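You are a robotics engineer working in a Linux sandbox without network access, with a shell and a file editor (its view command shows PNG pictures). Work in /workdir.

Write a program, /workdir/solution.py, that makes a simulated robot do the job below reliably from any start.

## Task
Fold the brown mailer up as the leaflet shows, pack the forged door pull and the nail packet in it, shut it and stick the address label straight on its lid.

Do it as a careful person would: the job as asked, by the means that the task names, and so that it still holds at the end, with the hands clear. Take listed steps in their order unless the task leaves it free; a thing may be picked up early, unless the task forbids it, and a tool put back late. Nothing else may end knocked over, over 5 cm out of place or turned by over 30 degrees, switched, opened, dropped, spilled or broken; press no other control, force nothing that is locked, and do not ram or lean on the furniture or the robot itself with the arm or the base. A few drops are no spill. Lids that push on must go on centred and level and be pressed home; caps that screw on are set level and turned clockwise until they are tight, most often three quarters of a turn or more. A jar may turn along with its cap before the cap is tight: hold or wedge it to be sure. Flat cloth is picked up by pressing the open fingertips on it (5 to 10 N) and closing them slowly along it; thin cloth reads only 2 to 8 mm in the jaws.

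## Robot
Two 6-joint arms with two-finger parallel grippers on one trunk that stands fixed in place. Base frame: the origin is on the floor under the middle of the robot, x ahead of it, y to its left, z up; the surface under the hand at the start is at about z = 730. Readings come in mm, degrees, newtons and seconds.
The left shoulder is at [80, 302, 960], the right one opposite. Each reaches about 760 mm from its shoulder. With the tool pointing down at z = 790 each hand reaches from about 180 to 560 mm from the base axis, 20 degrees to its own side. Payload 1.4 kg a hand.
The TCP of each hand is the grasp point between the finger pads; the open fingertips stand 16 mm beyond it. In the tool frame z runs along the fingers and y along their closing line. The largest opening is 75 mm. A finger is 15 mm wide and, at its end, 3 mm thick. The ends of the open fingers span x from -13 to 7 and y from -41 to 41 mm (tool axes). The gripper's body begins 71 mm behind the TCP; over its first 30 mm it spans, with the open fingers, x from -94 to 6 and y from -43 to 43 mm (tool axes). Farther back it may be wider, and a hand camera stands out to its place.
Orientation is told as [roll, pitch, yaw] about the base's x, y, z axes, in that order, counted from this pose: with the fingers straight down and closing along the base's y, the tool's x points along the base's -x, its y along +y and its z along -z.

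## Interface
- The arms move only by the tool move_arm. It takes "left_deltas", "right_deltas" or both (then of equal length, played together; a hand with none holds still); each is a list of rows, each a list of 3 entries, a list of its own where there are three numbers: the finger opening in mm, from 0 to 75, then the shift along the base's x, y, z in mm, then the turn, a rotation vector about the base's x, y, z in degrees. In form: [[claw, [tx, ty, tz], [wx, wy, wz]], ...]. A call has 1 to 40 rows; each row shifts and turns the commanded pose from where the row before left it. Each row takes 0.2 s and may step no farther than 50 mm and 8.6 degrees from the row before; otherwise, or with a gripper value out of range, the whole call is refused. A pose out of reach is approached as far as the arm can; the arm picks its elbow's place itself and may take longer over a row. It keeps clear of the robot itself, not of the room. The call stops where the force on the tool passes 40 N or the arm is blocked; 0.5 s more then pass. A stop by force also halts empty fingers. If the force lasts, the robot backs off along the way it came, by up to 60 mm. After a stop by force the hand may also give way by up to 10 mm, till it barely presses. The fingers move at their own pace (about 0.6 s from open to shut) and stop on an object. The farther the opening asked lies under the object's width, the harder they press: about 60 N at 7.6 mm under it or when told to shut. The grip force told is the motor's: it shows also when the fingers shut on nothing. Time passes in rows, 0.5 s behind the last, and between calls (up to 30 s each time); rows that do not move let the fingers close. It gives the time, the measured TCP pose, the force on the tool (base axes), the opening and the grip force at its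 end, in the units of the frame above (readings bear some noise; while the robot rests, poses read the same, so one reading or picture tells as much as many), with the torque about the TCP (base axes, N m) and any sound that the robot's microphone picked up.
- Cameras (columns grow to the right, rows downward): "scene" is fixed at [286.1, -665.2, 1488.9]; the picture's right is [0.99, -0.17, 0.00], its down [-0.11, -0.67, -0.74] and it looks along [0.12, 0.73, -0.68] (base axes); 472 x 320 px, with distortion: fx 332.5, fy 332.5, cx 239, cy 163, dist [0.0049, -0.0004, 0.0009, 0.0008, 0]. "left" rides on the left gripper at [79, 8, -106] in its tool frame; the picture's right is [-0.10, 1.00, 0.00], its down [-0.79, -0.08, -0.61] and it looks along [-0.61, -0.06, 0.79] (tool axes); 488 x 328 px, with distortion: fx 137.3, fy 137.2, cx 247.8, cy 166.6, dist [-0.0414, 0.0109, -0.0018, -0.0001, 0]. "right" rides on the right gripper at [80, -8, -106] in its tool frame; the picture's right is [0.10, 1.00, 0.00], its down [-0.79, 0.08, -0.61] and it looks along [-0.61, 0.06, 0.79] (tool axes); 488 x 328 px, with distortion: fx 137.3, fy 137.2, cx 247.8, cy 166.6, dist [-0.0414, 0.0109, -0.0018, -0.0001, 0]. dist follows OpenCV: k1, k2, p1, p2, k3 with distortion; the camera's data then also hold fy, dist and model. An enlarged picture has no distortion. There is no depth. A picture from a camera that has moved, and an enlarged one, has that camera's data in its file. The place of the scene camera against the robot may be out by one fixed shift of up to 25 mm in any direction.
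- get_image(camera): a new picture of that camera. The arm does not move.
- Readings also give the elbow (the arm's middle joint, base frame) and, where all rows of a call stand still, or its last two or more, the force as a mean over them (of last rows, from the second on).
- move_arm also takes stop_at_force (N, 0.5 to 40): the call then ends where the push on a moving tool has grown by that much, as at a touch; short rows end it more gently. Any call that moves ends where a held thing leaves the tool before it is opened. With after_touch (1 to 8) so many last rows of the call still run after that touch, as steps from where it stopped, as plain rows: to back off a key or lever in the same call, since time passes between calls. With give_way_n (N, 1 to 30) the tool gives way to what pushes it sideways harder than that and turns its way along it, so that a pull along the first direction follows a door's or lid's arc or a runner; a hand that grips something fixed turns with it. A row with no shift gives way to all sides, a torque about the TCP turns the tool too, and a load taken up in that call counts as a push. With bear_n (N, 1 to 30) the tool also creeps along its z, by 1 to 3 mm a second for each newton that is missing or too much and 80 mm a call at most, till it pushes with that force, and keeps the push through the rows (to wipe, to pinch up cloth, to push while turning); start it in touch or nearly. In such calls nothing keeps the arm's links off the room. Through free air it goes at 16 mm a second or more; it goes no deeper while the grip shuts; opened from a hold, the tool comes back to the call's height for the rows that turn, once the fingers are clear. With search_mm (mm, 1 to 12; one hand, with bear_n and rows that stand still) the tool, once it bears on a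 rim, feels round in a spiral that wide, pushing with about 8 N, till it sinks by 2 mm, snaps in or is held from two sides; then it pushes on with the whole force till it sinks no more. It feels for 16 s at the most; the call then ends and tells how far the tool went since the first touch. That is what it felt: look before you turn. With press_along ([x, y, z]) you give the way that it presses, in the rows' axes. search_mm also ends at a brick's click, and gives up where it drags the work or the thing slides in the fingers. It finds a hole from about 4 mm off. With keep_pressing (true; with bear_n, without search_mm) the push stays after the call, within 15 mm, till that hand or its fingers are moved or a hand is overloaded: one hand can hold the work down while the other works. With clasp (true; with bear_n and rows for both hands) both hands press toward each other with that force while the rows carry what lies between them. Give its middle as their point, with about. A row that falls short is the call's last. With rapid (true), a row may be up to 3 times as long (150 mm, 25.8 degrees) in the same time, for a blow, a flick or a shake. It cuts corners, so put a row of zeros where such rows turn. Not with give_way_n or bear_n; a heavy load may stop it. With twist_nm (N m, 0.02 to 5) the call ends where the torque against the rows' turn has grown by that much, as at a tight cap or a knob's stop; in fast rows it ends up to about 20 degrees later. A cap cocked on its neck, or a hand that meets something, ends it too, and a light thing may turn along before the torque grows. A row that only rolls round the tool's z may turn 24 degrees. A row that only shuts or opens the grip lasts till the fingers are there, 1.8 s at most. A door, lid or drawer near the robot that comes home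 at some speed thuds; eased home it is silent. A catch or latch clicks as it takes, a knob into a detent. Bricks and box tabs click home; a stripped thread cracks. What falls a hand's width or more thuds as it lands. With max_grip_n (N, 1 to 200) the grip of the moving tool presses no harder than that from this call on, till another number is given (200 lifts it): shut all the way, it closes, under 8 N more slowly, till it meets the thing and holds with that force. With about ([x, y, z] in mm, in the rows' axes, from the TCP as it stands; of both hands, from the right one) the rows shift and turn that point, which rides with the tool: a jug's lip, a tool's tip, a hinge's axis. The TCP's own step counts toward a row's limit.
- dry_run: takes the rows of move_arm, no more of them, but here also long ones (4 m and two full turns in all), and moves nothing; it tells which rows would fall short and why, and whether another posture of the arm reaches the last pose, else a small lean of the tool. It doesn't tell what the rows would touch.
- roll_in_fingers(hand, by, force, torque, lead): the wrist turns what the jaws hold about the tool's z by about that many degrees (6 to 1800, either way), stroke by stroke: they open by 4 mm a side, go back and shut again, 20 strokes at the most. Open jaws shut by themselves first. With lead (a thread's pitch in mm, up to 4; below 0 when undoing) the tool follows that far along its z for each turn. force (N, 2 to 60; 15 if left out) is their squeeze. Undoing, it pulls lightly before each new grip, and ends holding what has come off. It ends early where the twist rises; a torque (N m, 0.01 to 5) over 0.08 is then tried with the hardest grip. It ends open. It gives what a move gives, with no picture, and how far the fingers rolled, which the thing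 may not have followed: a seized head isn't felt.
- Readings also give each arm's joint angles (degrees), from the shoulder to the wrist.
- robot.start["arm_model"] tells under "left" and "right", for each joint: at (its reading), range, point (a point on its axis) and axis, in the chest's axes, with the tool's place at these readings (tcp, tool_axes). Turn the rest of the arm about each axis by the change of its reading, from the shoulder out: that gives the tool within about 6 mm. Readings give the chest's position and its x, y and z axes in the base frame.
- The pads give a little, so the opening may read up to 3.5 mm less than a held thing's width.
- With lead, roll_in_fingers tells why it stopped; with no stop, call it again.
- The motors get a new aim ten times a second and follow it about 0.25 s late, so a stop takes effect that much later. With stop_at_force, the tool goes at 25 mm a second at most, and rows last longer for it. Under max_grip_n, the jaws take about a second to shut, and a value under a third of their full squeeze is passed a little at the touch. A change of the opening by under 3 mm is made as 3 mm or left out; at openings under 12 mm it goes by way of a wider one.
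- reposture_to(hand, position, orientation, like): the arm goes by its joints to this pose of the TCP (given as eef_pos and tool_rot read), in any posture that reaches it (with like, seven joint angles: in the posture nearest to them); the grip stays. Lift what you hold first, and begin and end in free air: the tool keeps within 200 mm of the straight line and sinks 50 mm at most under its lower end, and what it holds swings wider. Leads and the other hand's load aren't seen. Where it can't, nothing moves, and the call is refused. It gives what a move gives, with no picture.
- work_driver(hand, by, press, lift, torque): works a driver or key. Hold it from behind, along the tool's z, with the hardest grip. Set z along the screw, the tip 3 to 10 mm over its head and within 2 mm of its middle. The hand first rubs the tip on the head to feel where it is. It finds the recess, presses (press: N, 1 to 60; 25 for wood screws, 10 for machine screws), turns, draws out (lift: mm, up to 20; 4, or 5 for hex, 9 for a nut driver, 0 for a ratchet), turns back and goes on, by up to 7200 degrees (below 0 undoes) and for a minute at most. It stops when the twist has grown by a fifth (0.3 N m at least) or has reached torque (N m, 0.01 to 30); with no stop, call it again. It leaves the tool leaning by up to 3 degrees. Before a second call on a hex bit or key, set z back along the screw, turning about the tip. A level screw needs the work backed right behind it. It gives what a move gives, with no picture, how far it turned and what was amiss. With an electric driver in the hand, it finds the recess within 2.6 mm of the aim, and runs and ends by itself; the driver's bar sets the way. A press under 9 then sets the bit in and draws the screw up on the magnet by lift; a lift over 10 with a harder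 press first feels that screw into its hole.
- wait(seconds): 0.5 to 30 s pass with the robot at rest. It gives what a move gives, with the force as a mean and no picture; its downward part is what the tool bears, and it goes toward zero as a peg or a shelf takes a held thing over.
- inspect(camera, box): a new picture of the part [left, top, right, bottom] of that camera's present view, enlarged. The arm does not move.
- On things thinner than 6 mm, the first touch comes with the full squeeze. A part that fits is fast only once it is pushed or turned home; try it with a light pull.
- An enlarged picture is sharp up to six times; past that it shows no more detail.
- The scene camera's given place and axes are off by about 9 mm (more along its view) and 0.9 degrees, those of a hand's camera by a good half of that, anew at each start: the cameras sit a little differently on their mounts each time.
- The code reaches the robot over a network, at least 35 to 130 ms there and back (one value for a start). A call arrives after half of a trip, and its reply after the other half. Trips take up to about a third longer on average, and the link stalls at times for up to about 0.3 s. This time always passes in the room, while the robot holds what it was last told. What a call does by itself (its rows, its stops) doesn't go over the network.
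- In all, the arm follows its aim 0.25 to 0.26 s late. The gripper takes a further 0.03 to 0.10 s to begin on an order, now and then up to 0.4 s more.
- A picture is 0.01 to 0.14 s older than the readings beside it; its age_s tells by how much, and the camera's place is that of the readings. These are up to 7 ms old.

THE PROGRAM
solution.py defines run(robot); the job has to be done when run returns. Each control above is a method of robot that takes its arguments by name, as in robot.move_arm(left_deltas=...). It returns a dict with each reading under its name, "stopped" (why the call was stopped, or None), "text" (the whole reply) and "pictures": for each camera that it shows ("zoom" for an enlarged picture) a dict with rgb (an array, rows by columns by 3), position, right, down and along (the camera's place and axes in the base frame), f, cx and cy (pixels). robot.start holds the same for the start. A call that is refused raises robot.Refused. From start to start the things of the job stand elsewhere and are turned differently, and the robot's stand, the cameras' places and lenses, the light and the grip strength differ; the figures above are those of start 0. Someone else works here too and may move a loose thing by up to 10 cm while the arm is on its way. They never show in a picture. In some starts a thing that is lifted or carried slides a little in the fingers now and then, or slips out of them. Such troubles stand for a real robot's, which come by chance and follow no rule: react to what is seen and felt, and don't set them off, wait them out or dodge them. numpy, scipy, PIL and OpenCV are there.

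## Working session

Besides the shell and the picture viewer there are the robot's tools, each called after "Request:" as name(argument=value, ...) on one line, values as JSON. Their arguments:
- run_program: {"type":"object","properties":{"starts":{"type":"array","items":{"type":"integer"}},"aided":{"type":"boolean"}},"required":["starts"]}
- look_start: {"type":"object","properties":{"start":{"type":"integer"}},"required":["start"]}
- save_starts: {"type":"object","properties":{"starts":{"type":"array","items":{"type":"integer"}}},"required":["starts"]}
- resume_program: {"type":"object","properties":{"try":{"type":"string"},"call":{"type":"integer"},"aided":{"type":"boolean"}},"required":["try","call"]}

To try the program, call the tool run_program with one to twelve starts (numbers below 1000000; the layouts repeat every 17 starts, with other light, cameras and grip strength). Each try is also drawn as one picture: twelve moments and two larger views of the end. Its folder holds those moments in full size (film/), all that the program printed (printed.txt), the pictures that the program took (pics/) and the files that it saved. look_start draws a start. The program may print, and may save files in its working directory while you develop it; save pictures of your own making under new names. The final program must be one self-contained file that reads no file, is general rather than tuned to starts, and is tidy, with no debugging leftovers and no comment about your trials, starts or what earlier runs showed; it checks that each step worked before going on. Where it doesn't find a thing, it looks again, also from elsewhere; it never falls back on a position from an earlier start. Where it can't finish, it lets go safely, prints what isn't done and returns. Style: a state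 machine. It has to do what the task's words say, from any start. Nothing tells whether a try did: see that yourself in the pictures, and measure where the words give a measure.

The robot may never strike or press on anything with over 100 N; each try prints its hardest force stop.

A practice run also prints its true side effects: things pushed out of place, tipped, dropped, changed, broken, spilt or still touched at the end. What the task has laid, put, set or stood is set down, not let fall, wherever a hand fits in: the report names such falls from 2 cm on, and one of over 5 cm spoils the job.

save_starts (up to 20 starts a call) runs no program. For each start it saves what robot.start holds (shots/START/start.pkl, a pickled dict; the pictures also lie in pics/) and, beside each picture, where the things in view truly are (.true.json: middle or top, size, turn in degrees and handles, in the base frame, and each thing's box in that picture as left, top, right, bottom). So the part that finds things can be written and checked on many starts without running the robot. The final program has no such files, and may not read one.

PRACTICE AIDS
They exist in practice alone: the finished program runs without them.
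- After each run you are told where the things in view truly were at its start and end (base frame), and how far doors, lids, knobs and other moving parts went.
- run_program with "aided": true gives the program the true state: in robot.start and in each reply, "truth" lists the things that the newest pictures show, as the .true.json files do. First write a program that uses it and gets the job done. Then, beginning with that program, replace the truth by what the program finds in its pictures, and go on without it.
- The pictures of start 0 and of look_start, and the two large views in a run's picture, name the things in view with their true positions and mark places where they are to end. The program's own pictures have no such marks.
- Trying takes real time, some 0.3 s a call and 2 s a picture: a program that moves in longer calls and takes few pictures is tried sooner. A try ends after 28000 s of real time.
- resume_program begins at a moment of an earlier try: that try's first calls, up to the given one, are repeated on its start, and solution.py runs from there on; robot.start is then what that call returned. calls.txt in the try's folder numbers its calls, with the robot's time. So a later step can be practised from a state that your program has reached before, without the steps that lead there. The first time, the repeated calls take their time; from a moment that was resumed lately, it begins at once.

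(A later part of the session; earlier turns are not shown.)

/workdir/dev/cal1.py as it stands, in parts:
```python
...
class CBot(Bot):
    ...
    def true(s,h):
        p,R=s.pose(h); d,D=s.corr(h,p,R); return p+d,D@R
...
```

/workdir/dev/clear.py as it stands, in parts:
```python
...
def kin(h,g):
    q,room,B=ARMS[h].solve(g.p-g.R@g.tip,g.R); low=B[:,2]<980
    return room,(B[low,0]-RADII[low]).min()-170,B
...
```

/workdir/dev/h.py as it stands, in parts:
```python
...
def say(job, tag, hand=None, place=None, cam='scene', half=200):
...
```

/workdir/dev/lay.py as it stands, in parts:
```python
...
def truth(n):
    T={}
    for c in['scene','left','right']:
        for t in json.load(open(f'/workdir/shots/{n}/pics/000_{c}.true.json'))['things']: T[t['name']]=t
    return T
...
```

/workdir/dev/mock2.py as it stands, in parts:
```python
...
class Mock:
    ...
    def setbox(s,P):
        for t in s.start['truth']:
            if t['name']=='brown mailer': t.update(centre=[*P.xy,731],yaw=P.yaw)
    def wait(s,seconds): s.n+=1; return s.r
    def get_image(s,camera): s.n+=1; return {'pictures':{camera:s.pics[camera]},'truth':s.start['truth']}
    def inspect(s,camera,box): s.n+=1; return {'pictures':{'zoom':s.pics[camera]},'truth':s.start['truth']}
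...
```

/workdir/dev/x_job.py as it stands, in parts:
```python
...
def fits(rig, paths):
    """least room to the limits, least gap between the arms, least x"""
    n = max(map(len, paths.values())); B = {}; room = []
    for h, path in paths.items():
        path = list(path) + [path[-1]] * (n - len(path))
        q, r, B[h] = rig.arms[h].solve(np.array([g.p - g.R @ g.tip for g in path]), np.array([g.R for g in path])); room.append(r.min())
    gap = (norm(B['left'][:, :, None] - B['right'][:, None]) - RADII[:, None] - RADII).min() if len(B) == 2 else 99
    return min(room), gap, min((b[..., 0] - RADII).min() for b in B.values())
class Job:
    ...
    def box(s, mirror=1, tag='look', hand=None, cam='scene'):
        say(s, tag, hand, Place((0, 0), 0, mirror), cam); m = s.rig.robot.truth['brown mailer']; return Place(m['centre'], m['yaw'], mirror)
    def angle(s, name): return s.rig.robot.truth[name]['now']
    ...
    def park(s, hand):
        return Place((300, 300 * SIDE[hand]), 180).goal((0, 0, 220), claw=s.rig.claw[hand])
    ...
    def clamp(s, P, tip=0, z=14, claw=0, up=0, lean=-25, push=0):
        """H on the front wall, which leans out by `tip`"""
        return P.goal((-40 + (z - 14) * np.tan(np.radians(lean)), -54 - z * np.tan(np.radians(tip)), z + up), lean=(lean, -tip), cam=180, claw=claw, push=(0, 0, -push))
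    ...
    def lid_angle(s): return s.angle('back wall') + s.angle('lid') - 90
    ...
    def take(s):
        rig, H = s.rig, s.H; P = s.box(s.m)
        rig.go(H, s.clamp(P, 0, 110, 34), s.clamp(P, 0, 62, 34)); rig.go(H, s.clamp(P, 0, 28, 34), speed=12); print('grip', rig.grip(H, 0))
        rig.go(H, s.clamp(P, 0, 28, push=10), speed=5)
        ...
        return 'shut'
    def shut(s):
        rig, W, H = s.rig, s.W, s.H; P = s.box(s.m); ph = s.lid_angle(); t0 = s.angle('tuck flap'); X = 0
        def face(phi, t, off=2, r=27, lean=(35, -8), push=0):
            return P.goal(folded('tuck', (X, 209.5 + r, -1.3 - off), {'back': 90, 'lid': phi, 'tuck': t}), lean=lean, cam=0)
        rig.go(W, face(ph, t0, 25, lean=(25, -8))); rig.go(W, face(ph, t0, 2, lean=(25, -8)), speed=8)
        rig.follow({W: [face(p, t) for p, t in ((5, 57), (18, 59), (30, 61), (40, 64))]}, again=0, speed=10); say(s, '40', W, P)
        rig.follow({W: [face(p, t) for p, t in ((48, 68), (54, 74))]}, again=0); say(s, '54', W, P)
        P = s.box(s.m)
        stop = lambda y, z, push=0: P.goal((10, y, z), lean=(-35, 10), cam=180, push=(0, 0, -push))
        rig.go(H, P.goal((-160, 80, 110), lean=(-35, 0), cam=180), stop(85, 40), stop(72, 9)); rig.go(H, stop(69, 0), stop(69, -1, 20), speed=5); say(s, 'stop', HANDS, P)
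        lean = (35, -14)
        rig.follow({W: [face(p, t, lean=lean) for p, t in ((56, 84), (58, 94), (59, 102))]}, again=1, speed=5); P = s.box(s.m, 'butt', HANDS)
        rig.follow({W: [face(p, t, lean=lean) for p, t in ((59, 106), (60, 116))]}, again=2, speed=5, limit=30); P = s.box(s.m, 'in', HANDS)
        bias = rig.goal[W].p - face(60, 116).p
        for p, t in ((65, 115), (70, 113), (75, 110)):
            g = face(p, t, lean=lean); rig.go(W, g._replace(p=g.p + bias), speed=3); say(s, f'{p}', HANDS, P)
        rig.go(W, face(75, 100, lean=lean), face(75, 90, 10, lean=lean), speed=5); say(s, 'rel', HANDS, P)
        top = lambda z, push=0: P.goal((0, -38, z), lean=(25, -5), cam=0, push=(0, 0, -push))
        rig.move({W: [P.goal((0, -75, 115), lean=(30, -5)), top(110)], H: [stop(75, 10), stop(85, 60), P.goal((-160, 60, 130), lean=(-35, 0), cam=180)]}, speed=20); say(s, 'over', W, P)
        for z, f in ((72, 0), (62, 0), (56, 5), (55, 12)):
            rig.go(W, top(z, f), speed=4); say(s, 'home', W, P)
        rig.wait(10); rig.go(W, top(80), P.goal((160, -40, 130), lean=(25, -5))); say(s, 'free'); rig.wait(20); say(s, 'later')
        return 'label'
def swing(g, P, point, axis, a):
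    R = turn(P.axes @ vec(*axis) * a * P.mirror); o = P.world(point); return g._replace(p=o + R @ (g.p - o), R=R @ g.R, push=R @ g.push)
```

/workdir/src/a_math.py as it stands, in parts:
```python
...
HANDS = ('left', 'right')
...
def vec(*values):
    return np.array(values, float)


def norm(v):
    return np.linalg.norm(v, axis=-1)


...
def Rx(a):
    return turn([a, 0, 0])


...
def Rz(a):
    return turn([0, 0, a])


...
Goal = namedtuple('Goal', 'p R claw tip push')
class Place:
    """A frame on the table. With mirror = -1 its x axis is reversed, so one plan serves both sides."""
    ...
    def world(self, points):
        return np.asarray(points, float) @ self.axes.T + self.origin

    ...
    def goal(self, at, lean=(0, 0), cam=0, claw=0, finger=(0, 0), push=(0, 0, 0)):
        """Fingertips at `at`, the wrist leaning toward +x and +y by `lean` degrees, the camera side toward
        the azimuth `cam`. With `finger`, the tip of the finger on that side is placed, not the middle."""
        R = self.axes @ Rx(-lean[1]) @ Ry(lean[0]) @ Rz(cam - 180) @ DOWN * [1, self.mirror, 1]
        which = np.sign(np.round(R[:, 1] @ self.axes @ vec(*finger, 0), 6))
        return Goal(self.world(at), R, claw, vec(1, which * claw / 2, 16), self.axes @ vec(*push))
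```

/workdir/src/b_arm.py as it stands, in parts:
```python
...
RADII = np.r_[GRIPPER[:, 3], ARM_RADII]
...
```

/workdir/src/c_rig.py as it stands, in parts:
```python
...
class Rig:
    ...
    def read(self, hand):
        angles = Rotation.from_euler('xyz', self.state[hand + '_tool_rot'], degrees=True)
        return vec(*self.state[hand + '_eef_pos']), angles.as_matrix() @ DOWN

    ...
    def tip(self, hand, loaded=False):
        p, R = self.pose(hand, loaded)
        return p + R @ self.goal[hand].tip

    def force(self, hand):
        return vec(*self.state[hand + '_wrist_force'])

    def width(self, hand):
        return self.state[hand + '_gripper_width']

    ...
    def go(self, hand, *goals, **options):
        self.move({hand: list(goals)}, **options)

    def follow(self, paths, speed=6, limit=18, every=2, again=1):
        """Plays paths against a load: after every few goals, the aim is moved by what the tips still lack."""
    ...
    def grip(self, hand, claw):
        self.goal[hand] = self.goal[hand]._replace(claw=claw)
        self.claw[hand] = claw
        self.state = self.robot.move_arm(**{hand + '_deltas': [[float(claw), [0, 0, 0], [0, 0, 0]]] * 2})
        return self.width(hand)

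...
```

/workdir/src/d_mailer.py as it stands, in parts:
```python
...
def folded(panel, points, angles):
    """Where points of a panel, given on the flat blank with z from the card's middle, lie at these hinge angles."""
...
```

```bash
cd /workdir; python3 - <<'E'
s=open('dev/x_job.py').read()
a=s.index("    def shut(s):"); b=s.index("def swing(g, P")
s=s[:a]+'''    def shut(s):
        rig, W, H = s.rig, s.W, s.H; P = s.box(s.m); ph = s.lid_angle(); t0 = s.angle('tuck flap'); X = 0
        def face(phi, t, off=0, r=24, lean=35, claw=38):
            A = {'back': 90, 'lid': phi, 'tuck': t}; near = folded('tuck', (X, 209.5 + r, -1.3 - off), A)
            far = folded('lid', [(X, y, -5) for y in range(150, 210)], A); far = far[np.argmin(abs(norm(far - near) - claw))]
            tilt = max(10, np.degrees(np.arcsin((far - near)[2] / claw))) if phi > 56 else 10
            return P.goal(near, lean=(lean, -tilt), cam=0, claw=claw, finger=(0, -1))
        rig.go(W, face(ph, t0, 25, lean=25)); rig.go(W, face(ph, t0, 4, lean=25), speed=8)
        rig.follow({W: [face(p, t, 4) for p, t in ((5, 57), (18, 59), (30, 61), (40, 64))]}, again=0, speed=10); say(s, '40', W, P)
        rig.follow({W: [face(p, t, 3) for p, t in ((48, 68), (52, 74))]}, again=0); say(s, '54', W, P)
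        P = s.box(s.m)
        stop = lambda y, z, push=0: P.goal((10, y, z), lean=(-35, 10), cam=180, push=(0, 0, -push))
        rig.go(H, P.goal((-160, 80, 110), lean=(-35, 0), cam=180), stop(85, 40), stop(70, 9)); rig.go(H, stop(66, 0), stop(66, -1, 20), speed=5); say(s, 'stop', HANDS, P)
        rig.follow({W: [face(p, t) for p, t in ((55, 84), (57, 94), (58, 102))]}, again=1, speed=5); P = s.box(s.m, 'butt', HANDS)
        rig.follow({W: [face(p, t) for p, t in ((59, 106), (60, 114))]}, again=2, speed=5, limit=30); P = s.box(s.m, 'in', HANDS)
        bias = rig.goal[W].p - face(60, 114).p
        for p, t in ((65, 114), (70, 112), (74, 110)):
            g = face(p, t); rig.go(W, g._replace(p=g.p + bias), speed=3); say(s, f'{p}', HANDS, P)
        top = lambda phi, push=0, y=172, claw=50: P.goal(folded('lid', (X, y, -5), {'back': 90, 'lid': phi}), lean=(30, -18), cam=0, claw=claw, finger=(0, 1), push=(0, 0, -push))
        rig.go(W, top(76, 3), speed=3); say(s, 'rel', HANDS, P)
        for phi, f in ((82, 5), (90, 6), (90, 14)):
            rig.go(W, top(phi, f), speed=3); say(s, 'home', W, P)
        rig.go(H, stop(75, 10), stop(85, 60), P.goal((-160, 60, 130), lean=(-35, 0), cam=180), speed=20)
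        rig.wait(8); rig.go(W, top(70), P.goal((0, -30, 110), lean=(25, -5), claw=50), P.goal((160, -40, 130), lean=(25, -5), claw=50)); say(s, 'free'); rig.wait(20); say(s, 'later')
        return 'label'
'''+s[b:]
open('dev/x_job.py','w').write(s)
E
STOP=label ./b 064_start9 477; python3 dev/mock2.py
```

```text
 []
mock 517 calls 701 sMOCK 479 [293] {'room right': (-4, array([ 36.,  65.,  14.,  77.,  76., -49.]))}
MOCK 480 [293] {'room right': (0, array([ 37.,  59.,  28.,  70.,  76., -49.]))}
```

Request:
resume_program(try="064_start9", call=477, aided=true)

```text
start 9: the program ran to its end; ended at 666 s after 3 calls; force stops 0; side effects: none; picture: runs/067_start9/film.png
truly, at the start (base frame, mm): brown mailer middle [415.0, 78.0, 731.0], turned -111.0 degrees; forged door pull middle [519.0, 365.0, 744.0], turned 118.0 degrees; brown mailer inside top [419.0, 77.0, 733.0], turned -111.0 degrees; nail packet middle [407.0, 354.0, 739.0], turned 157.0 degrees; address label middle [586.0, -218.0, 805.0], turned -87.0 degrees; brown mailer left front ear middle [381.0, 207.0, 731.0], turned to -0.0 degrees (shut 90.0, open 0.0); brown mailer right front ear middle [303.0, 5.0, 731.0], turned to -0.0 degrees (shut 90.0, open 0.0); brown mailer left inner wall middle [477.0, 238.0, 731.0], turned to 0.0 degrees (shut 90.0, open 0.0); brown mailer right inner wall middle [353.0, -82.0, 731.0], turned to 0.0 degrees (shut 90.0, open 0.0); brown mailer left wall top middle [466.0, 211.0, 731.0], turned to 0.0 degrees (shut 90.0, open 0.0); brown mailer right wall top middle [363.0, -55.0, 731.0], turned to 0.0 degrees (shut 90.0, open 0.0); brown mailer left outer wall middle [456.0, 184.0, 731.0], turned to -0.0 degrees (shut 90.0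, open 0.0); brown mailer right outer wall middle [374.0, -28.0, 731.0], turned to -0.0 degrees (shut 90.0, open 0.0); brown mailer front wall middle [341.0, 107.0, 731.0], turned to 0.0 degrees (shut 90.0, open 0.0); brown mailer right back ear middle [449.0, -51.0, 731.0], turned to 0.0 degrees (shut 90.0, open 0.0); brown mailer left back ear middle [527.0, 151.0, 731.0], turned to 0.0 degrees (shut 90.0, open 0.0)
truly, at the end (base frame, mm): brown mailer middle [415.0, 48.0, 731.0], turned -91.0 degrees; forged door pull middle [439.0, 51.0, 747.0], turned 88.0 degrees; brown mailer inside top [419.0, 48.0, 733.0], turned -91.0 degrees; nail packet middle [400.0, 52.0, 742.0], turned 89.0 degrees; address label middle [586.0, -218.0, 805.0], turned -87.0 degrees; brown mailer tuck flap middle [477.0, 46.0, 901.0], turned to 54.9 degrees (shut 90.0, open 0.0); brown mailer lid middle [481.0, 47.0, 834.0], turned to -11.5 degrees (shut 90.0, open 0.0); brown mailer right lid wing middle [462.0, -28.0, 839.0], turned to 98.0 degrees (shut 90.0, open 0.0); brown mailer left lid wing middle [465.0, 122.0, 839.0], turned to 96.7 degrees (shut 90.0, open 0.0); brown mailer left wall top middle [417.0, 133.0, 782.0], turned to 91.0 degrees (shut 90.0, open 0.0); brown mailer left outer wall middle [417.0, 136.0, 757.0], turned to 89.4 degrees (shut 90.0, open 0.0); brown mailer left front ear middle [386.0, 133.0, 755.0], turned to 89.5 degrees (shut 90.0, open 0.0); brown mailer left inner wall middle [417.0, 129.0, 757.0], turned to 88.2 degrees (shut 90.0, open 0.0); brown mailer back wall middle [469.0, 47.0, 757.0], turned to 89.2 degrees (shut 90.0, open 0.0); brown mailer left back ear middle [448.0, 132.0, 756.0], turned to 89.5 degrees (shut 90.0, open 0.0);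 brown mailer right wall top middle [413.0, -37.0, 783.0], turned to 80.8 degrees (shut 90.0, open 0.0)
truly, parts that move: brown mailer left front ear turns from 90 (shut) to 0 (open) degrees: -0 at the start, -0 to 89.5 on the way, 89.5 at the end; brown mailer right front ear turns from 90 (shut) to 0 (open) degrees: -0 at the start, -0 to -0 on the way, -0 at the end; brown mailer left inner wall turns from 90 (shut) to 0 (open) degrees: 0 at the start, 0 to 88.2 on the way, 88.2 at the end; brown mailer right inner wall turns from 90 (shut) to 0 (open) degrees: 0 at the start, 0 to 98.3 on the way, 98.3 at the end; brown mailer left wall top turns from 90 (shut) to 0 (open) degrees: 0 at the start, 0 to 91 on the way, 91 at the end; brown mailer right wall top turns from 90 (shut) to 0 (open) degrees: 0 at the start, 0 to 80.8 on the way, 80.8 at the end; brown mailer left outer wall turns from 90 (shut) to 0 (open) degrees: -0 at the start, -0 to 89.4 on the way, 89.4 at the end; brown mailer right outer wall turns from 90 (shut) to 0 (open) degrees: -0 at the start, -0 to 89.5 on the way, 89.5 at the end
== shut @477
#478 664s look | riw98 rwt81 rlw98 tf55 l-12 llw97 [415, 48, 731] -91 
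TROUBLE #479 right hand out of reach, approached as far as the arm can row 6 (row 6: the arm can't take that pose from this posture; short by 4.0 mm and 1.0 degrees) line [716, 362, 631, 263, 260]
#480 666s end l[-201.6  -27.2  150.6][-201  -31  149] F[ 1 -5 -1] g0.0 r[ -6.8  90.5 198.7][ -6  88 197] F[ 3 -4  0] g38.0 | riw98 rwt81 rlw98 tf55 l-12 llw97 [415, 48, 731] -91
```

```bash
cd /workdir; python3 - <<'E'
s=open('dev/x_job.py').read()
s=s.replace('''    def shut(s):
''','''    def shut(s):
        rig, H = s.rig, s.H; s.take(); Q = Place((372, 45), -90, s.m)
        rig.go(H, s.clamp(s.box(s.m), 0, 28, up=2), s.clamp(Q, 0, 28, up=2), s.clamp(Q, 0, 28), speed=10); rig.grip(H, 30); rig.go(H, s.clamp(Q, 0, 100, 30), Q.goal((-200, -30, 150), lean=(-25, -10), cam=-90))
        if hasattr(rig.robot.r, 'setbox'): rig.robot.r.setbox(Q)
        return 'shut2'
    def shut2(s):
''')
open('dev/x_job.py','w').write(s)
E
STOP=label ./b 064_start9 477; python3 dev/mock2.py
```

```text
 []
mock 526 calls 715 s
```

```bash
cd /workdir; sed -i "s/if hasattr(rig.robot.r, 'setbox')/if type(rig.robot.r).__name__ == 'Mock'/" dev/x_job.py; STOP=label ./b 064_start9 477
```

```text
(no output)
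```

Request:
resume_program(try="064_start9", call=477, aided=true)

```text
start 9: the program ran to its end; ended at 749 s after 49 calls; force stops 0; side effects: none; picture: runs/068_start9/film.png
truly, at the start (base frame, mm): brown mailer middle [415.0, 78.0, 731.0], turned -111.0 degrees; forged door pull middle [519.0, 365.0, 744.0], turned 118.0 degrees; brown mailer inside top [419.0, 77.0, 733.0], turned -111.0 degrees; nail packet middle [407.0, 354.0, 739.0], turned 157.0 degrees; address label middle [586.0, -218.0, 805.0], turned -87.0 degrees; brown mailer left front ear middle [381.0, 207.0, 731.0], turned to -0.0 degrees (shut 90.0, open 0.0); brown mailer right front ear middle [303.0, 5.0, 731.0], turned to -0.0 degrees (shut 90.0, open 0.0); brown mailer left inner wall middle [477.0, 238.0, 731.0], turned to 0.0 degrees (shut 90.0, open 0.0); brown mailer right inner wall middle [353.0, -82.0, 731.0], turned to 0.0 degrees (shut 90.0, open 0.0); brown mailer left wall top middle [466.0, 211.0, 731.0], turned to 0.0 degrees (shut 90.0, open 0.0); brown mailer right wall top middle [363.0, -55.0, 731.0], turned to 0.0 degrees (shut 90.0, open 0.0); brown mailer left outer wall middle [456.0, 184.0, 731.0], turned to -0.0 degrees (shut 90.0, open 0.0); brown mailer right outer wall middle [374.0, -28.0, 731.0], turned to -0.0 degrees (shut 90.0, open 0.0); brown mailer front wall middle [341.0, 107.0, 731.0], turned to 0.0 degrees (shut 90.0, open 0.0); brown mailer right back ear middle [449.0, -51.0, 731.0], turned to 0.0 degrees (shut 90.0, open 0.0); brown mailer left back ear middle [527.0, 151.0, 731.0], turned to 0.0 degrees (shut 90.0, open 0.0)
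truly, at the end (base frame, mm): brown mailer middle [382.0, 47.0, 731.0], turned -91.0 degrees; forged door pull middle [405.0, 50.0, 747.0], turned 88.0 degrees; brown mailer inside top [386.0, 47.0, 733.0], turned -91.0 degrees; nail packet middle [367.0, 51.0, 742.0], turned 89.0 degrees; address label middle [586.0, -218.0, 805.0], turned -87.0 degrees; brown mailer right wall top middle [381.0, -39.0, 783.0], turned to 80.8 degrees (shut 90.0, open 0.0); brown mailer left wall top middle [384.0, 132.0, 782.0], turned to 90.9 degrees (shut 90.0, open 0.0); brown mailer right outer wall middle [381.0, -42.0, 757.0], turned to 89.5 degrees (shut 90.0, open 0.0); brown mailer right inner wall middle [381.0, -35.0, 759.0], turned to 98.3 degrees (shut 90.0, open 0.0); brown mailer right lid wing middle [381.0, -28.0, 762.0], turned to 97.9 degrees (shut 90.0, open 0.0); brown mailer left outer wall middle [384.0, 135.0, 757.0], turned to 89.4 degrees (shut 90.0, open 0.0); brown mailer left inner wall middle [384.0, 128.0, 757.0], turned to 88.3 degrees (shut 90.0, open 0.0); brown mailer left lid wing middle [384.0, 121.0, 762.0], turned to 96.7 degrees (shut 90.0, open 0.0); brown mailer lid middle [383.0, 47.0, 780.0], turned to 91.5 degrees (shut 90.0, open 0.0); brown mailer front wall middle [328.0, 48.0, 757.0], turned to 89.3 degrees (shut 90.0, open 0.0); brown mailer tuck flap middle [331.0, 47.0, 756.0], turned to 88.0 degrees (shut 90.0, open 0.0)
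truly, parts that move: brown mailer left front ear turns from 90 (shut) to 0 (open) degrees: -0 at the start, -0 to 89.5 on the way, 89.5 at the end; brown mailer right front ear turns from 90 (shut) to 0 (open) degrees: -0 at the start, -0 to -0 on the way, -0 at the end; brown mailer left inner wall turns from 90 (shut) to 0 (open) degrees: 0 at the start, 0 to 88.3 on the way, 88.3 at the end; brown mailer right inner wall turns from 90 (shut) to 0 (open) degrees: 0 at the start, 0 to 98.3 on the way, 98.3 at the end; brown mailer left wall top turns from 90 (shut) to 0 (open) degrees: 0 at the start, 0 to 91 on the way, 90.9 at the end; brown mailer right wall top turns from 90 (shut) to 0 (open) degrees: 0 at the start, 0 to 80.8 on the way, 80.8 at the end; brown mailer left outer wall turns from 90 (shut) to 0 (open) degrees: -0 at the start, -0 to 89.4 on the way, 89.4 at the end; brown mailer right outer wall turns from 90 (shut) to 0 (open) degrees: -0 at the start, -0 to 89.5 on the way, 89.5 at the end
== shut @477
#478 664s look | riw98 rwt81 rlw98 tf55 l-12 llw97 [415, 48, 731] -91 
grip 2.9
#483 673s look | riw98 rwt81 rlw98 tf55 l-11 llw97 [417, 48, 731] -92 
== shut2 @486
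#487 680s look | riw98 rwt81 rlw98 tf55 l-11 llw97 [377, 46, 731] -91 
#492 687s 40 r[ -0.2 -38.6 133.4][ -3 -35 137] F[-2  5  2] g38.0 | riw98 rwt81 rlw98 tf67 l35 llw97 [377, 46, 731] -91 
#494 689s 54 r[  0.2 -50.4 111.1][ -2 -49 114] F[0 0 6] g38.0 | riw98 rwt81 rlw98 tf73 l46 llw97 [377, 46, 731] -91 
#495 689s look | riw98 rwt81 rlw98 tf73 l46 llw97 [377, 46, 731] -91 
#498 696s stop l[ 5.4 68.  -1.9][ 8 73  5] F[-5 -1 24] g0.0 r[  0.1 -50.8 110.6][ -1 -50 112] F[ 1 -1  4] g38.0 | riw98 rwt81 rlw98 tf72 l47 llw97 [377, 46, 731] -91 
#502 700s butt l[ 6.4 63.  -2. ][10 70  6] F[-4  1 24] g0.0 r[  1.7 -50.6  85.8][  4 -54  84] F[ 5 -9  5] g38.3 | riw98 rwt81 rlw98 tf89 l58 llw97 [382, 47, 731] -91 
#506 703s in l[ 6.5 62.9 -2. ][ 9 69  5] F[-5  1 23] g0.0 r[  1.2 -43.4  80.1][  4 -48  77] F[ 6 -9  4] g38.3 | riw98 rwt81 rlw98 tf106 l61 llw97 [382, 47, 731] -91 
#508 704s 65 l[ 6.5 63.  -2. ][10 71  6] F[-5  2 24] g0.0 r[  0.5 -46.4  68.8][ -1 -46  70] F[-1 -3  4] g38.6 | riw98 rwt81 rlw98 tf106 l68 llw97 [382, 47, 731] -91 
#510 705s 70 l[ 6.5 62.9 -1.9][ 9 69  5] F[-5  1 23] g0.0 r[  0.6 -47.7  59.5][  0 -48  60] F[ 0 -2  2] g38.6 | riw98 rwt81 rlw98 tf106 l73 llw97 [382, 47, 731] -91 
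#512 706s 74 l[ 6.5 62.9 -1.9][10 70  5] F[-5  1 24] g0.0 r[  0.4 -48.1  51.8][  0 -49  52] F[ 2 -3  4] g38.3 | riw98 rwt81 rlw98 tf106 l77 llw97 [382, 47, 731] -91 
#514 708s rel l[ 6.5 62.8 -2. ][10 70  6] F[-5  2 24] g0.0 r[  1.5 -10.1  74.8][  4 -13  72] F[ 5 -5  2] g50.5 | riw98 rwt81 rlw98 tf102 l73 llw97 [382, 47, 731] -91 
#516 710s home r[  2.7 -13.8  66.3][  1 -12  69] F[ 0 -1  6] g50.5 | riw98 rwt81 rlw98 tf99 l78 llw97 [382, 47, 731] -91 
#518 711s home r[  2.5 -15.5  57. ][  0 -14  60] F[0 0 5] g50.5 | riw98 rwt81 rlw98 tf93 l86 llw97 [382, 47, 731] -91 
#520 713s home r[  3.5 -17.3  50.5][  1 -16  53] F[ 1 -1  8] g50.5 | riw98 rwt81 rlw98 tf88 l91 llw97 [382, 47, 731] -91 
#524 728s free | riw98 rwt81 rlw98 tf88 l92 llw97 [382, 47, 731] -91 
#526 749s later | riw98 rwt81 rlw98 tf88 l92 llw97 [382, 47, 731] -91 
== label @526
```

```bash
cd /workdir
cat > dev/y1.py <<'E'
def label(s):
    rig, R = s.rig, 'right'; t = rig.robot.truth['address label']; print(t); L = Place(t['centre'], t['yaw'])
    for at, lean, cam in (((0, -90, 190), (0, -25), -90), ((20, -70, 110), (0, -45), 90 - 180), ((110, -30, 100), (30, -20), -60)):
        g = L.goal(at, lean=lean, cam=cam, claw=75); print(fits(rig, {R: [g]})); rig.go(R, g); rig.robot.get_image(camera=R)
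    p = rig.robot.scene; X = vec(*t['centre']) - p['position']; z = X @ p['along']; u = p['cx'] + p['f'] * (X @ p['right']) / z; v = p['cy'] + p['f'] * (X @ p['down']) / z
    rig.go(R, s.park(R)); rig.robot.inspect(camera='scene', box=[int(u - 60), int(v - 40), int(u + 60), int(v + 40)])
Job.label = label
E
SRC="src/a_math.py src/b_arm.py src/c_rig.py src/d_mailer.py dev/x_job.py dev/y1.py" STOP= ./b 068_start9 526; python3 dev/mock2.py; python3 - <<'E'
import json
for n in (9,14,1):
  for t in json.load(open(f'/workdir/shots/{n}/pics/000_scene.true.json'))['things']:
    if 'mailer' not in t['name']: print(n,t)
E
```

```text
 ['(np.float64(43.55711503802701), 99, np.float64(276.6399838241198))', '(np.float64(53.974349368290234), 99, np.float64(240.87848860796635))', '(np.float64(29.088654619293912), 99, np.float64(379.15921251131965))']
mock 534 calls 758 s
9 {'name': 'forged door pull', 'centre': [519.0, 365.0, 744.0], 'size': [134.0, 29.0, 30.0], 'yaw': 118.0, 'tilt': 0, 'foot_top_z': [729.0, 759.0], 'box': [242, 129, 267, 151]}
9 {'name': 'nail packet', 'centre': [407.0, 354.0, 739.0], 'size': [75.0, 36.0, 18.0], 'yaw': 157.0, 'tilt': 0, 'foot_top_z': [730.0, 748.0], 'box': [206, 134, 232, 148]}
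9 {'name': 'address label', 'centre': [586.0, -218.0, 805.0], 'size': [89.0, 45.0, 0.0], 'yaw': -87.0, 'tilt': 0, 'foot_top_z': [805.0, 806.0], 'box': [290, 264, 326, 311]}
14 {'name': 'forged door pull', 'centre': [553.0, 464.0, 744.0], 'size': [134.0, 29.0, 30.0], 'yaw': -70.0, 'tilt': 0, 'foot_top_z': [729.0, 759.0], 'box': [123, 187, 157, 233]}
14 {'name': 'nail packet', 'centre': [312.0, 448.0, 739.0], 'size': [75.0, 36.0, 18.0], 'yaw': -19.0, 'tilt': 0, 'foot_top_z': [730.0, 748.0], 'box': [202, 249, 234, 289]}
14 {'name': 'address label', 'centre': [395.0, -119.0, 805.0], 'size': [89.0, 45.0, 0.0], 'yaw': -87.0, 'tilt': 0, 'foot_top_z': [805.0, 806.0], 'box': [321, 86, 343, 104]}
14 {'name': 'label feeder', 'centre': [456.0, -115.0, 767.0], 'size': [120.0, 118.0, 75.0], 'yaw': -87.0, 'tilt': 0, 'foot_top_z': [730.0, 805.0], 'box': [285, 65, 333, 120]}
1 {'name': 'forged door pull', 'centre': [439.0, 331.0, 744.0], 'size': [134.0, 29.0, 30.0], 'yaw': 76.0, 'tilt': 0, 'foot_top_z': [729.0, 759.0], 'box': [220, 104, 230, 128]}
1 {'name': 'nail packet', 'centre': [279.0, 331.0, 739.0], 'size': [75.0, 36.0, 18.0], 'yaw': -167.0, 'tilt': 0, 'foot_top_z': [730.0, 748.0], 'box': [162, 115, 184, 129]}
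1 {'name': 'address label', 'centre': [395.0, -313.0, 805.0], 'size': [89.0, 45.0, 0.0], 'yaw': -60.0, 'tilt': 0, 'foot_top_z': [805.0, 806.0], 'box': [259, 234, 315, 276]}
```

Request:
resume_program(try="068_start9", call=526, aided=true)

```text
start 9: the program ran to its end; ended at 758 s after 8 calls; force stops 0; side effects: none; picture: runs/069_start9/film.png
truly, at the start (base frame, mm): brown mailer middle [415.0, 78.0, 731.0], turned -111.0 degrees; forged door pull middle [519.0, 365.0, 744.0], turned 118.0 degrees; brown mailer inside top [419.0, 77.0, 733.0], turned -111.0 degrees; nail packet middle [407.0, 354.0, 739.0], turned 157.0 degrees; address label middle [586.0, -218.0, 805.0], turned -87.0 degrees; brown mailer left front ear middle [381.0, 207.0, 731.0], turned to -0.0 degrees (shut 90.0, open 0.0); brown mailer right front ear middle [303.0, 5.0, 731.0], turned to -0.0 degrees (shut 90.0, open 0.0); brown mailer left inner wall middle [477.0, 238.0, 731.0], turned to 0.0 degrees (shut 90.0, open 0.0); brown mailer right inner wall middle [353.0, -82.0, 731.0], turned to 0.0 degrees (shut 90.0, open 0.0); brown mailer left wall top middle [466.0, 211.0, 731.0], turned to 0.0 degrees (shut 90.0, open 0.0); brown mailer right wall top middle [363.0, -55.0, 731.0], turned to 0.0 degrees (shut 90.0, open 0.0); brown mailer left outer wall middle [456.0, 184.0, 731.0], turned to -0.0 degrees (shut 90.0, open 0.0); brown mailer right outer wall middle [374.0, -28.0, 731.0], turned to -0.0 degrees (shut 90.0, open 0.0); brown mailer front wall middle [341.0, 107.0, 731.0], turned to 0.0 degrees (shut 90.0, open 0.0); brown mailer right back ear middle [449.0, -51.0, 731.0], turned to 0.0 degrees (shut 90.0, open 0.0); brown mailer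 left back ear middle [527.0, 151.0, 731.0], turned to 0.0 degrees (shut 90.0, open 0.0)
truly, at the end (base frame, mm): brown mailer middle [382.0, 47.0, 731.0], turned -91.0 degrees; forged door pull middle [405.0, 50.0, 747.0], turned 88.0 degrees; brown mailer inside top [386.0, 47.0, 733.0], turned -91.0 degrees; nail packet middle [367.0, 51.0, 742.0], turned 89.0 degrees; address label middle [586.0, -218.0, 805.0], turned -87.0 degrees; brown mailer left wall top middle [384.0, 132.0, 782.0], turned to 90.9 degrees (shut 90.0, open 0.0); brown mailer left outer wall middle [384.0, 135.0, 757.0], turned to 89.4 degrees (shut 90.0, open 0.0); brown mailer left inner wall middle [384.0, 128.0, 757.0], turned to 88.3 degrees (shut 90.0, open 0.0); brown mailer left lid wing middle [384.0, 121.0, 762.0], turned to 96.7 degrees (shut 90.0, open 0.0); brown mailer lid middle [383.0, 47.0, 780.0], turned to 91.5 degrees (shut 90.0, open 0.0); brown mailer back wall middle [436.0, 46.0, 757.0], turned to 91.0 degrees (shut 90.0, open 0.0); brown mailer tuck flap middle [331.0, 47.0, 756.0], turned to 88.0 degrees (shut 90.0, open 0.0); brown mailer front wall middle [328.0, 48.0, 757.0], turned to 89.3 degrees (shut 90.0, open 0.0); brown mailer right lid wing middle [381.0, -28.0, 762.0], turned to 97.9 degrees (shut 90.0, open 0.0); brown mailer right wall top middle [381.0, -39.0, 783.0], turned to 80.8 degrees (shut 90.0, open 0.0); brown mailer right inner wall middle [381.0, -35.0, 759.0], turned to 98.3 degrees (shut 90.0, open 0.0)
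truly, parts that move: brown mailer left front ear turns from 90 (shut) to 0 (open) degrees: -0 at the start, -0 to -0 on the way, -0 at the end; brown mailer right front ear turns from 90 (shut) to 0 (open) degrees: -0 at the start, -0 to -0 on the way, -0 at the end; brown mailer left inner wall turns from 90 (shut) to 0 (open) degrees: 0 at the start, 0 to 88.3 on the way, 88.3 at the end; brown mailer right inner wall turns from 90 (shut) to 0 (open) degrees: 0 at the start, 0 to 98.3 on the way, 98.3 at the end; brown mailer left wall top turns from 90 (shut) to 0 (open) degrees: 0 at the start, 0 to 91 on the way, 90.9 at the end; brown mailer right wall top turns from 90 (shut) to 0 (open) degrees: 0 at the start, 0 to 80.8 on the way, 80.8 at the end; brown mailer left outer wall turns from 90 (shut) to 0 (open) degrees: -0 at the start, -0 to 89.4 on the way, 89.4 at the end; brown mailer right outer wall turns from 90 (shut) to 0 (open) degrees: -0 at the start, -0 to 89.5 on the way, 89.5 at the end
== label @526
{'name': 'address label', 'centre': [586.0, -218.0, 805.0], 'size': [89.0, 45.0, 0.0], 'yaw': -87.0, 'tilt': 0, 'foot_top_z': [805.0, 806.0]}
(np.float64(43.55711503802701), 99, np.float64(276.6399838241198))
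(np.float64(53.974349368290234), 99, np.float64(240.87848860796635))
(np.float64(29.088654619293912), 99, np.float64(379.15921251131965))
== None @534
```

```bash
cd /workdir; ./pv 069_start9 2 1.4
```

```text
(no output)
```

View /workdir/v/m.png

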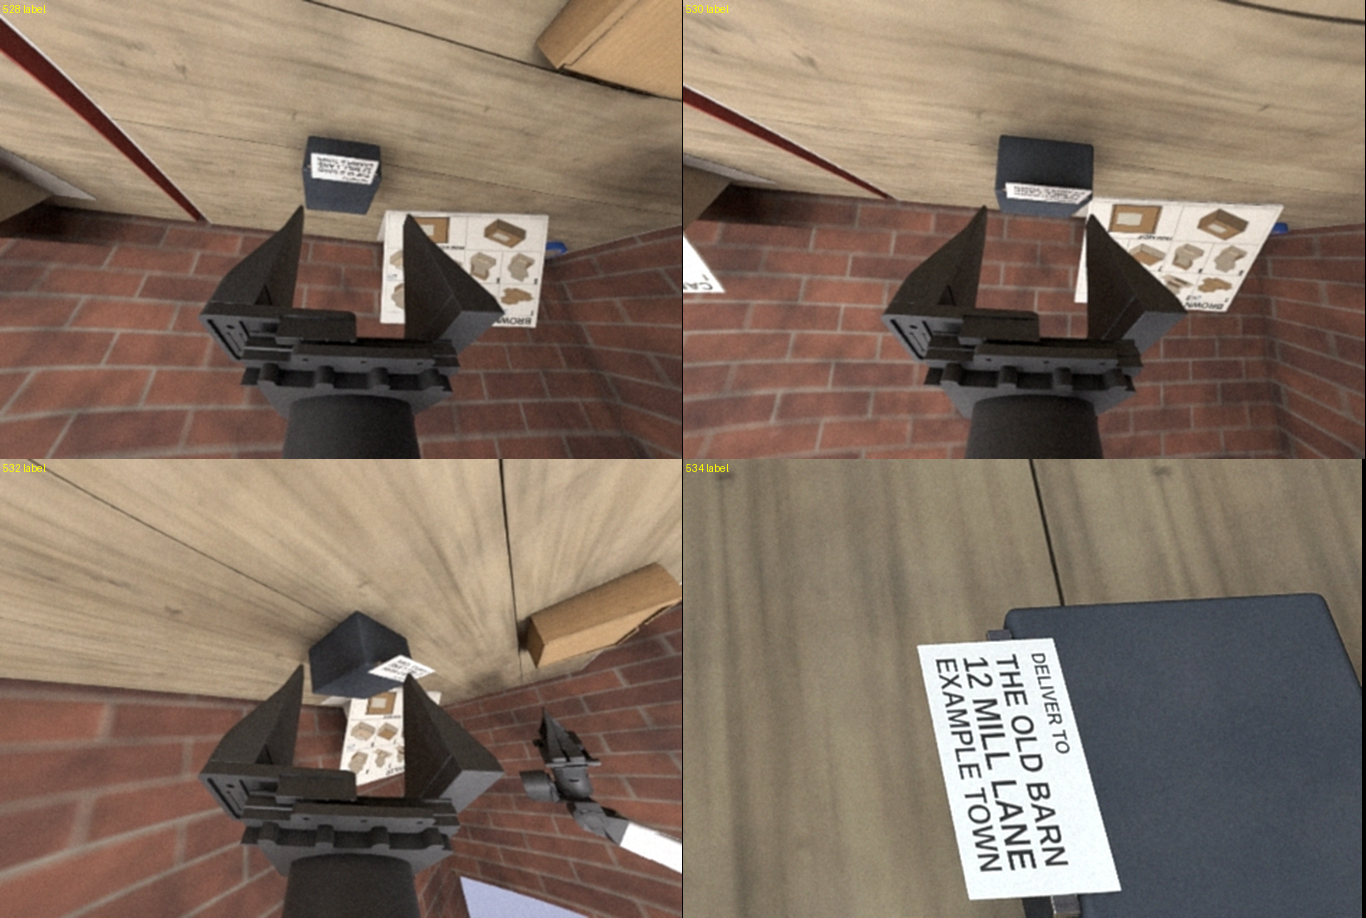

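```bash
cd /workdir; cat > /tmp/s2.py <<'E'
exec(open('/workdir/dev/clear.py').read())
import json
def things(n):
    T={}
    for c in['scene','left','right']:
        for t in json.load(open(f'/workdir/shots/{n}/pics/000_{c}.true.json'))['things']: T[t['name']]=t
    return T
def pinch(L,z,d,tilt,flip):
    # L: label frame, +y toward the feeder
    x=np.clip(-d/90*38,-36,36)*-1 if False else -np.clip(-d/60*36,-36,36)
    R=L.axes@Rz(d)@Rx(-90-tilt)@Rz(180*flip)
    return Goal(L.world((x,-11,z)),R,0,vec(1,0,16),np.zeros(3))
def score(h,g):
    room,body,B=kin(h,g); return min(room,body/2+5,(B[3:,2]-RADII[3:]).min()-730)
Ds=(-90,-70,-45,-20,0,20,45,70,90)
for tilt in (20,35):
  print('tilt',tilt,Ds)
  for xy in ((370,40),(370,-40),(370,130)):
    print('box',xy,[[int(max(score(h,pinch(Place(xy,-90),55,d,tilt,f)) for f in(0,1))) for d in Ds] for h in HANDS])
  for n in range(17):
    T=things(n); t=T.get('address label')
    if not t: print(n,'no label'); continue
    L=Place(t['centre'],t['yaw']); print(n,[int(c) for c in t['centre'][:2]],int(t['yaw']),[' '.join('%3d'%max(-9,max(score(h,pinch(L,75,d,tilt,f)) for f in(0,1))) for d in Ds) for h in HANDS])
E
python3 /tmp/s2.py
```

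```text
tilt 20 (-90, -70, -45, -20, 0, 20, 45, 70, 90)
box (370, 40) [[19, 24, -12, -24, -21, 0, -9, -42, -49], [-98, -65, -32, 1, -18, -17, -3, 17, 26]]
box (370, -40) [[26, 17, -3, -17, -18, 1, -32, -65, -98], [-48, -42, -9, 0, -21, -24, -12, 24, 19]]
box (370, 130) [[18, 20, -7, -37, -26, -4, 14, -10, -35], [-156, -124, -65, -30, -15, -12, 7, 21, 35]]
0 [386, -305] -126 [' -9   0  40  27  12  -5  -9  -9  -9', ' -9  -9   5  17   6  -9  -9   0  15']
1 [395, -313] -60 [' 25  11  -4  -9  -9  -9  -9  -9  -9', ' 18  13  -9  -9   2  18  10  -9  -9']
2 [425, -362] -61 [' 29  17   1  -9  -9  -9  -9  -9  -9', ' 18  19  -9  -9  19  18  -6  -9  -9']
3 [319, -396] -69 [' -4  -9  -9  -9  -9  -9  -9  -9  -9', ' -4  -9  -9  -9  -9  -9   3  -9  -9']
4 [462, -334] -55 [' 27  18   0  -9  -9  -9  -9  -9  -9', ' 19  27  -7   8  27  18  -9  -9  -9']
5 [506, -196] -92 [' 18  43  29  33   0  -9  -9  -9  -9', ' -9  -9  18  34  15   7  34  19   4']
6 [514, -289] -121 [' -9  -3  17  29  19   5  -9  -9  -9', ' -9  -9  -9  21  35  10  11  29  18']
7 [334, -326] -96 [' 38  16   0  -9  -9  -9  -9  -9  -9', '  7  16   0  -9  -9  -9  -6   3   7']
8 [451, -119] -123 [' -9  21  41  29  23   9   8  -9  -9', ' -9  -9  -9   1  18  16  -5   3  31']
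9 [586, -218] -87 ['  3  18  30  16   0  -9  -9  -9  -9', ' -9  -9  23  38  22  27  32  13  -9']
10 [534, -330] -53 [' 13  16  -9  -9  -9  -9  -9  -9  -9', ' 22  33   8  21  30  18  -9  -9  -9']
11 [494, -269] -87 [' 11  37  26  10  -9  -9  -9  -9  -9', ' -9  17  23  18   0  16  24  19  -8']
12 [302, -328] -72 [' -9  -9  -9  -9  -9  -9  -9  -9  -9', ' -4  -9  -9  -9  -9  -9  -5   5  -6']
13 [559, -179] -87 ['  4  42  30  30   0  -9  -9  -9  -9', ' -9  -9  20  41  21  20  36  18  -9']
14 [395, -119] -87 [' 36  25  14  -3  -4  -9  -9  -9  -9', ' -9  -9  20   1  -9  -9   8  20  19']
15 [373, -343] -118 [' -9  10  34  14  -3  -9  -9  -9  -9', ' -9   2  20  19  -9  -9  -9   7  15']
16 [367, -215] -92 [' 41  28  13  -8  -9  -9  -9  -9  -9', ' -9   2  13  -9  -9  -9   0  18  19']
tilt 35 (-90, -70, -45, -20, 0, 20, 45, 70, 90)
box (370, 40) [[34, 30, 10, -9, -7, 11, 8, -16, -36], [-74, -41, -23, 13, -5, -4, 14, 30, 39]]
box (370, -40) [[39, 30, 14, -4, -5, 13, -23, -41, -74], [-36, -16, 8, 11, -7, -9, 10, 30, 34]]
box (370, 130) [[33, 30, 11, -17, -12, 7, 19, -3, -10], [-132, -101, -41, -21, -3, 0, 19, 30, 46]]
0 [386, -305] -126 [' -9  -9  29  27  10  -9  -9  -9  -9', ' -9  -1  25  33  21  -9  -9  12  20']
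1 [395, -313] -60 [' 29  13  -9  -9  -9  -9  -9  -9  -9', ' 29  23  -9  -9  17  33  28  -4  -9']
2 [425, -362] -61 [' 17  14  -9  -9  -9  -9  -9  -9  -9', ' 33  29   2   7  34  33  15  -7  -9']
3 [319, -396] -69 [' -1  -9  -9  -9  -9  -9  -9  -9  -9', ' -1  -9  -9  -9  -9  -3   7   4  -7']
4 [462, -334] -55 [' 22  12  -9  -9  -9  -9  -9  -9  -9', ' 34  34  16  27  40  33   6  -9  -9']
5 [506, -196] -92 ['  1  44  31  31  -9  -9  -9  -9  -9', ' -9  -9  33  45  38  33  47  34  21']
6 [514, -289] -121 [' -9  -9  11  11  11  -9  -9  -9  -9', ' -9  -9  10  35  47  34  34  41  33']
7 [334, -326] -96 [' 26  19   4  -6  -9  -9  -9  -9  -9', ' 16  19   4  -9  -9  -9   0   7  17']
8 [451, -119] -123 [' -9  15  50  37  27  25  -1  -9  -9', ' -9  -9  -9  20  34  31  12  25  39']
9 [586, -218] -87 [' -7  12  24   9  -9  -9  -9  -9  -9', ' -9  -9  37  54  36  44  43  11  -9']
10 [534, -330] -53 [' -5  -1  -9  -9  -9  -9  -9  -9  -9', ' 36  48  34  44  42  33  -9  -9  -9']
11 [494, -269] -87 ['  1  28  30   1  -9  -9  -9  -9  -9', ' -9  30  37  37  26  36  38  33  -9']
12 [302, -328] -72 [' -7  -9  -9  -9  -9  -9  -9  -9  -9', ' -7  -9  -9  -9  -9  -9  -3  14   7']
13 [559, -179] -87 [' -8  29  31  13  -9  -9  -9  -9  -9', ' -9  -9  35  50  41  40  46  33  -9']
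14 [395, -119] -87 [' 46  40  25   0   9  -9  -9  -9  -9', ' -9  -8  31  14  -3   0  23  35  33']
15 [373, -343] -118 [' -9   1  27  18   0  -9  -9  -9  -9', '  1  11  33  25  -1  -9  -9  13  19']
16 [367, -215] -92 [' 48  31  19  -1  -9  -9  -9  -9  -9', '  1  14  19   2  -9  -9  15  27  35']
```

```bash
cd /workdir; cat >> dev/x_job.py <<'E'
def pinch(L, at, d, tilt, flip, claw, out=0):
    R = L.axes @ Rz(d) @ Rx(-90 - tilt) @ Rz(180 * flip)
    return Goal(L.world(at) - out * R[:, 2], R, claw, vec(1, 0, 16), np.zeros(3))
def peek(s, tag, c, half=90, hand='right'):
    rig = s.rig; p = rig.robot.scene; X = vec(*c) - p['position']; z = X @ p['along']; w = p['f'] * half / z; H, W = p['rgb'].shape[:2]; h = w * H / W
    u = np.clip(p['cx'] + p['f'] * (X @ p['right']) / z, w, W - w); v = np.clip(p['cy'] + p['f'] * (X @ p['down']) / z, h, H - h); rig.robot.tag = tag
    rig.robot.inspect(camera='scene', box=[int(u - w), int(v - h), int(u + w), int(v + h)]); rig.robot.inspect(camera=hand, box=[146, 70, 346, 204])
    t = rig.robot.truth['address label']; print('#', rig.robot.n, tag, t['centre'], t['yaw'], t['tilt'], t['size'], t['foot_top_z'], 'tip', rig.tip(hand), 'F', rig.force(hand), rig.width(hand))
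def label(s):
    rig, R = s.rig, 'right'; t = rig.robot.truth['address label']; L = Place(t['centre'], t['yaw']); s.d, s.tilt, s.x = d, tilt, x = 55, 28, 15
    B = s.box()
    for f in (0, 1): print(f, fits(rig, {R: [pinch(L, (x, -12, 75), d, tilt, f, 0), pinch(B, (x, -12, 56), d, tilt, f, 0)]}), pinch(L, (0, 0, 0), d, tilt, f, 0).R[:, 0] @ L.axes)
    s.f = f = int(pinch(L, (0, 0, 0), d, tilt, 1, 0).R[:, 0] @ L.axes[:, 1] > 0)
    g = lambda y, claw, z=75: pinch(L, (x, y, z), d, tilt, f, claw)
    rig.go(R, g(-70, 24, 110), g(-45, 24, 73)); peek(s, 'near', t['centre'])
    rig.go(R, g(-12, 24, 73), speed=8); peek(s, 'in', t['centre'])
    rig.grip(R, 0); peek(s, 'grip', t['centre'])
    rig.go(R, g(-22, 0, 78), speed=3); peek(s, 'pull', t['centre'])
    rig.go(R, g(-55, 0, 90), speed=5); peek(s, 'off', t['centre'])
    return 'lay_label'
Job.label = label
E
STOP=lay_label ./b 068_start9 526; python3 dev/mock2.py
```

```text
 []
mock 542 calls 758 sMOCK 528 [332] {'room right': (-20, array([  -9.,   29.,  129.,  -15.,   35., -135.]))}
MOCK 531 [333] {'room right': (-18, array([  -8.,   40.,  122.,  -20.,   36., -133.]))}
MOCK 534 [334] {'room right': (-17, array([  -7.,   43.,  115.,  -17.,   36., -132.]))}
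MOCK 537 [335] {'room right': (-18, array([  -7.,   41.,  118.,  -17.,   36., -133.]))}
MOCK 540 [336] {'room right': (-19, array([  -8.,   35.,  125.,  -18.,   36., -134.]))}
```

```bash
cd /workdir; sed -i 's/d, tilt, x = 55, 28, 15/d, tilt, x = 55, 28, 32/; s/L.axes\[:, 1\] > 0)$/L.axes[:, 1] < 0)/' dev/x_job.py; STOP=lay_label ./b 068_start9 526; python3 dev/mock2.py
```

```text
 []
mock 542 calls 760 s
```

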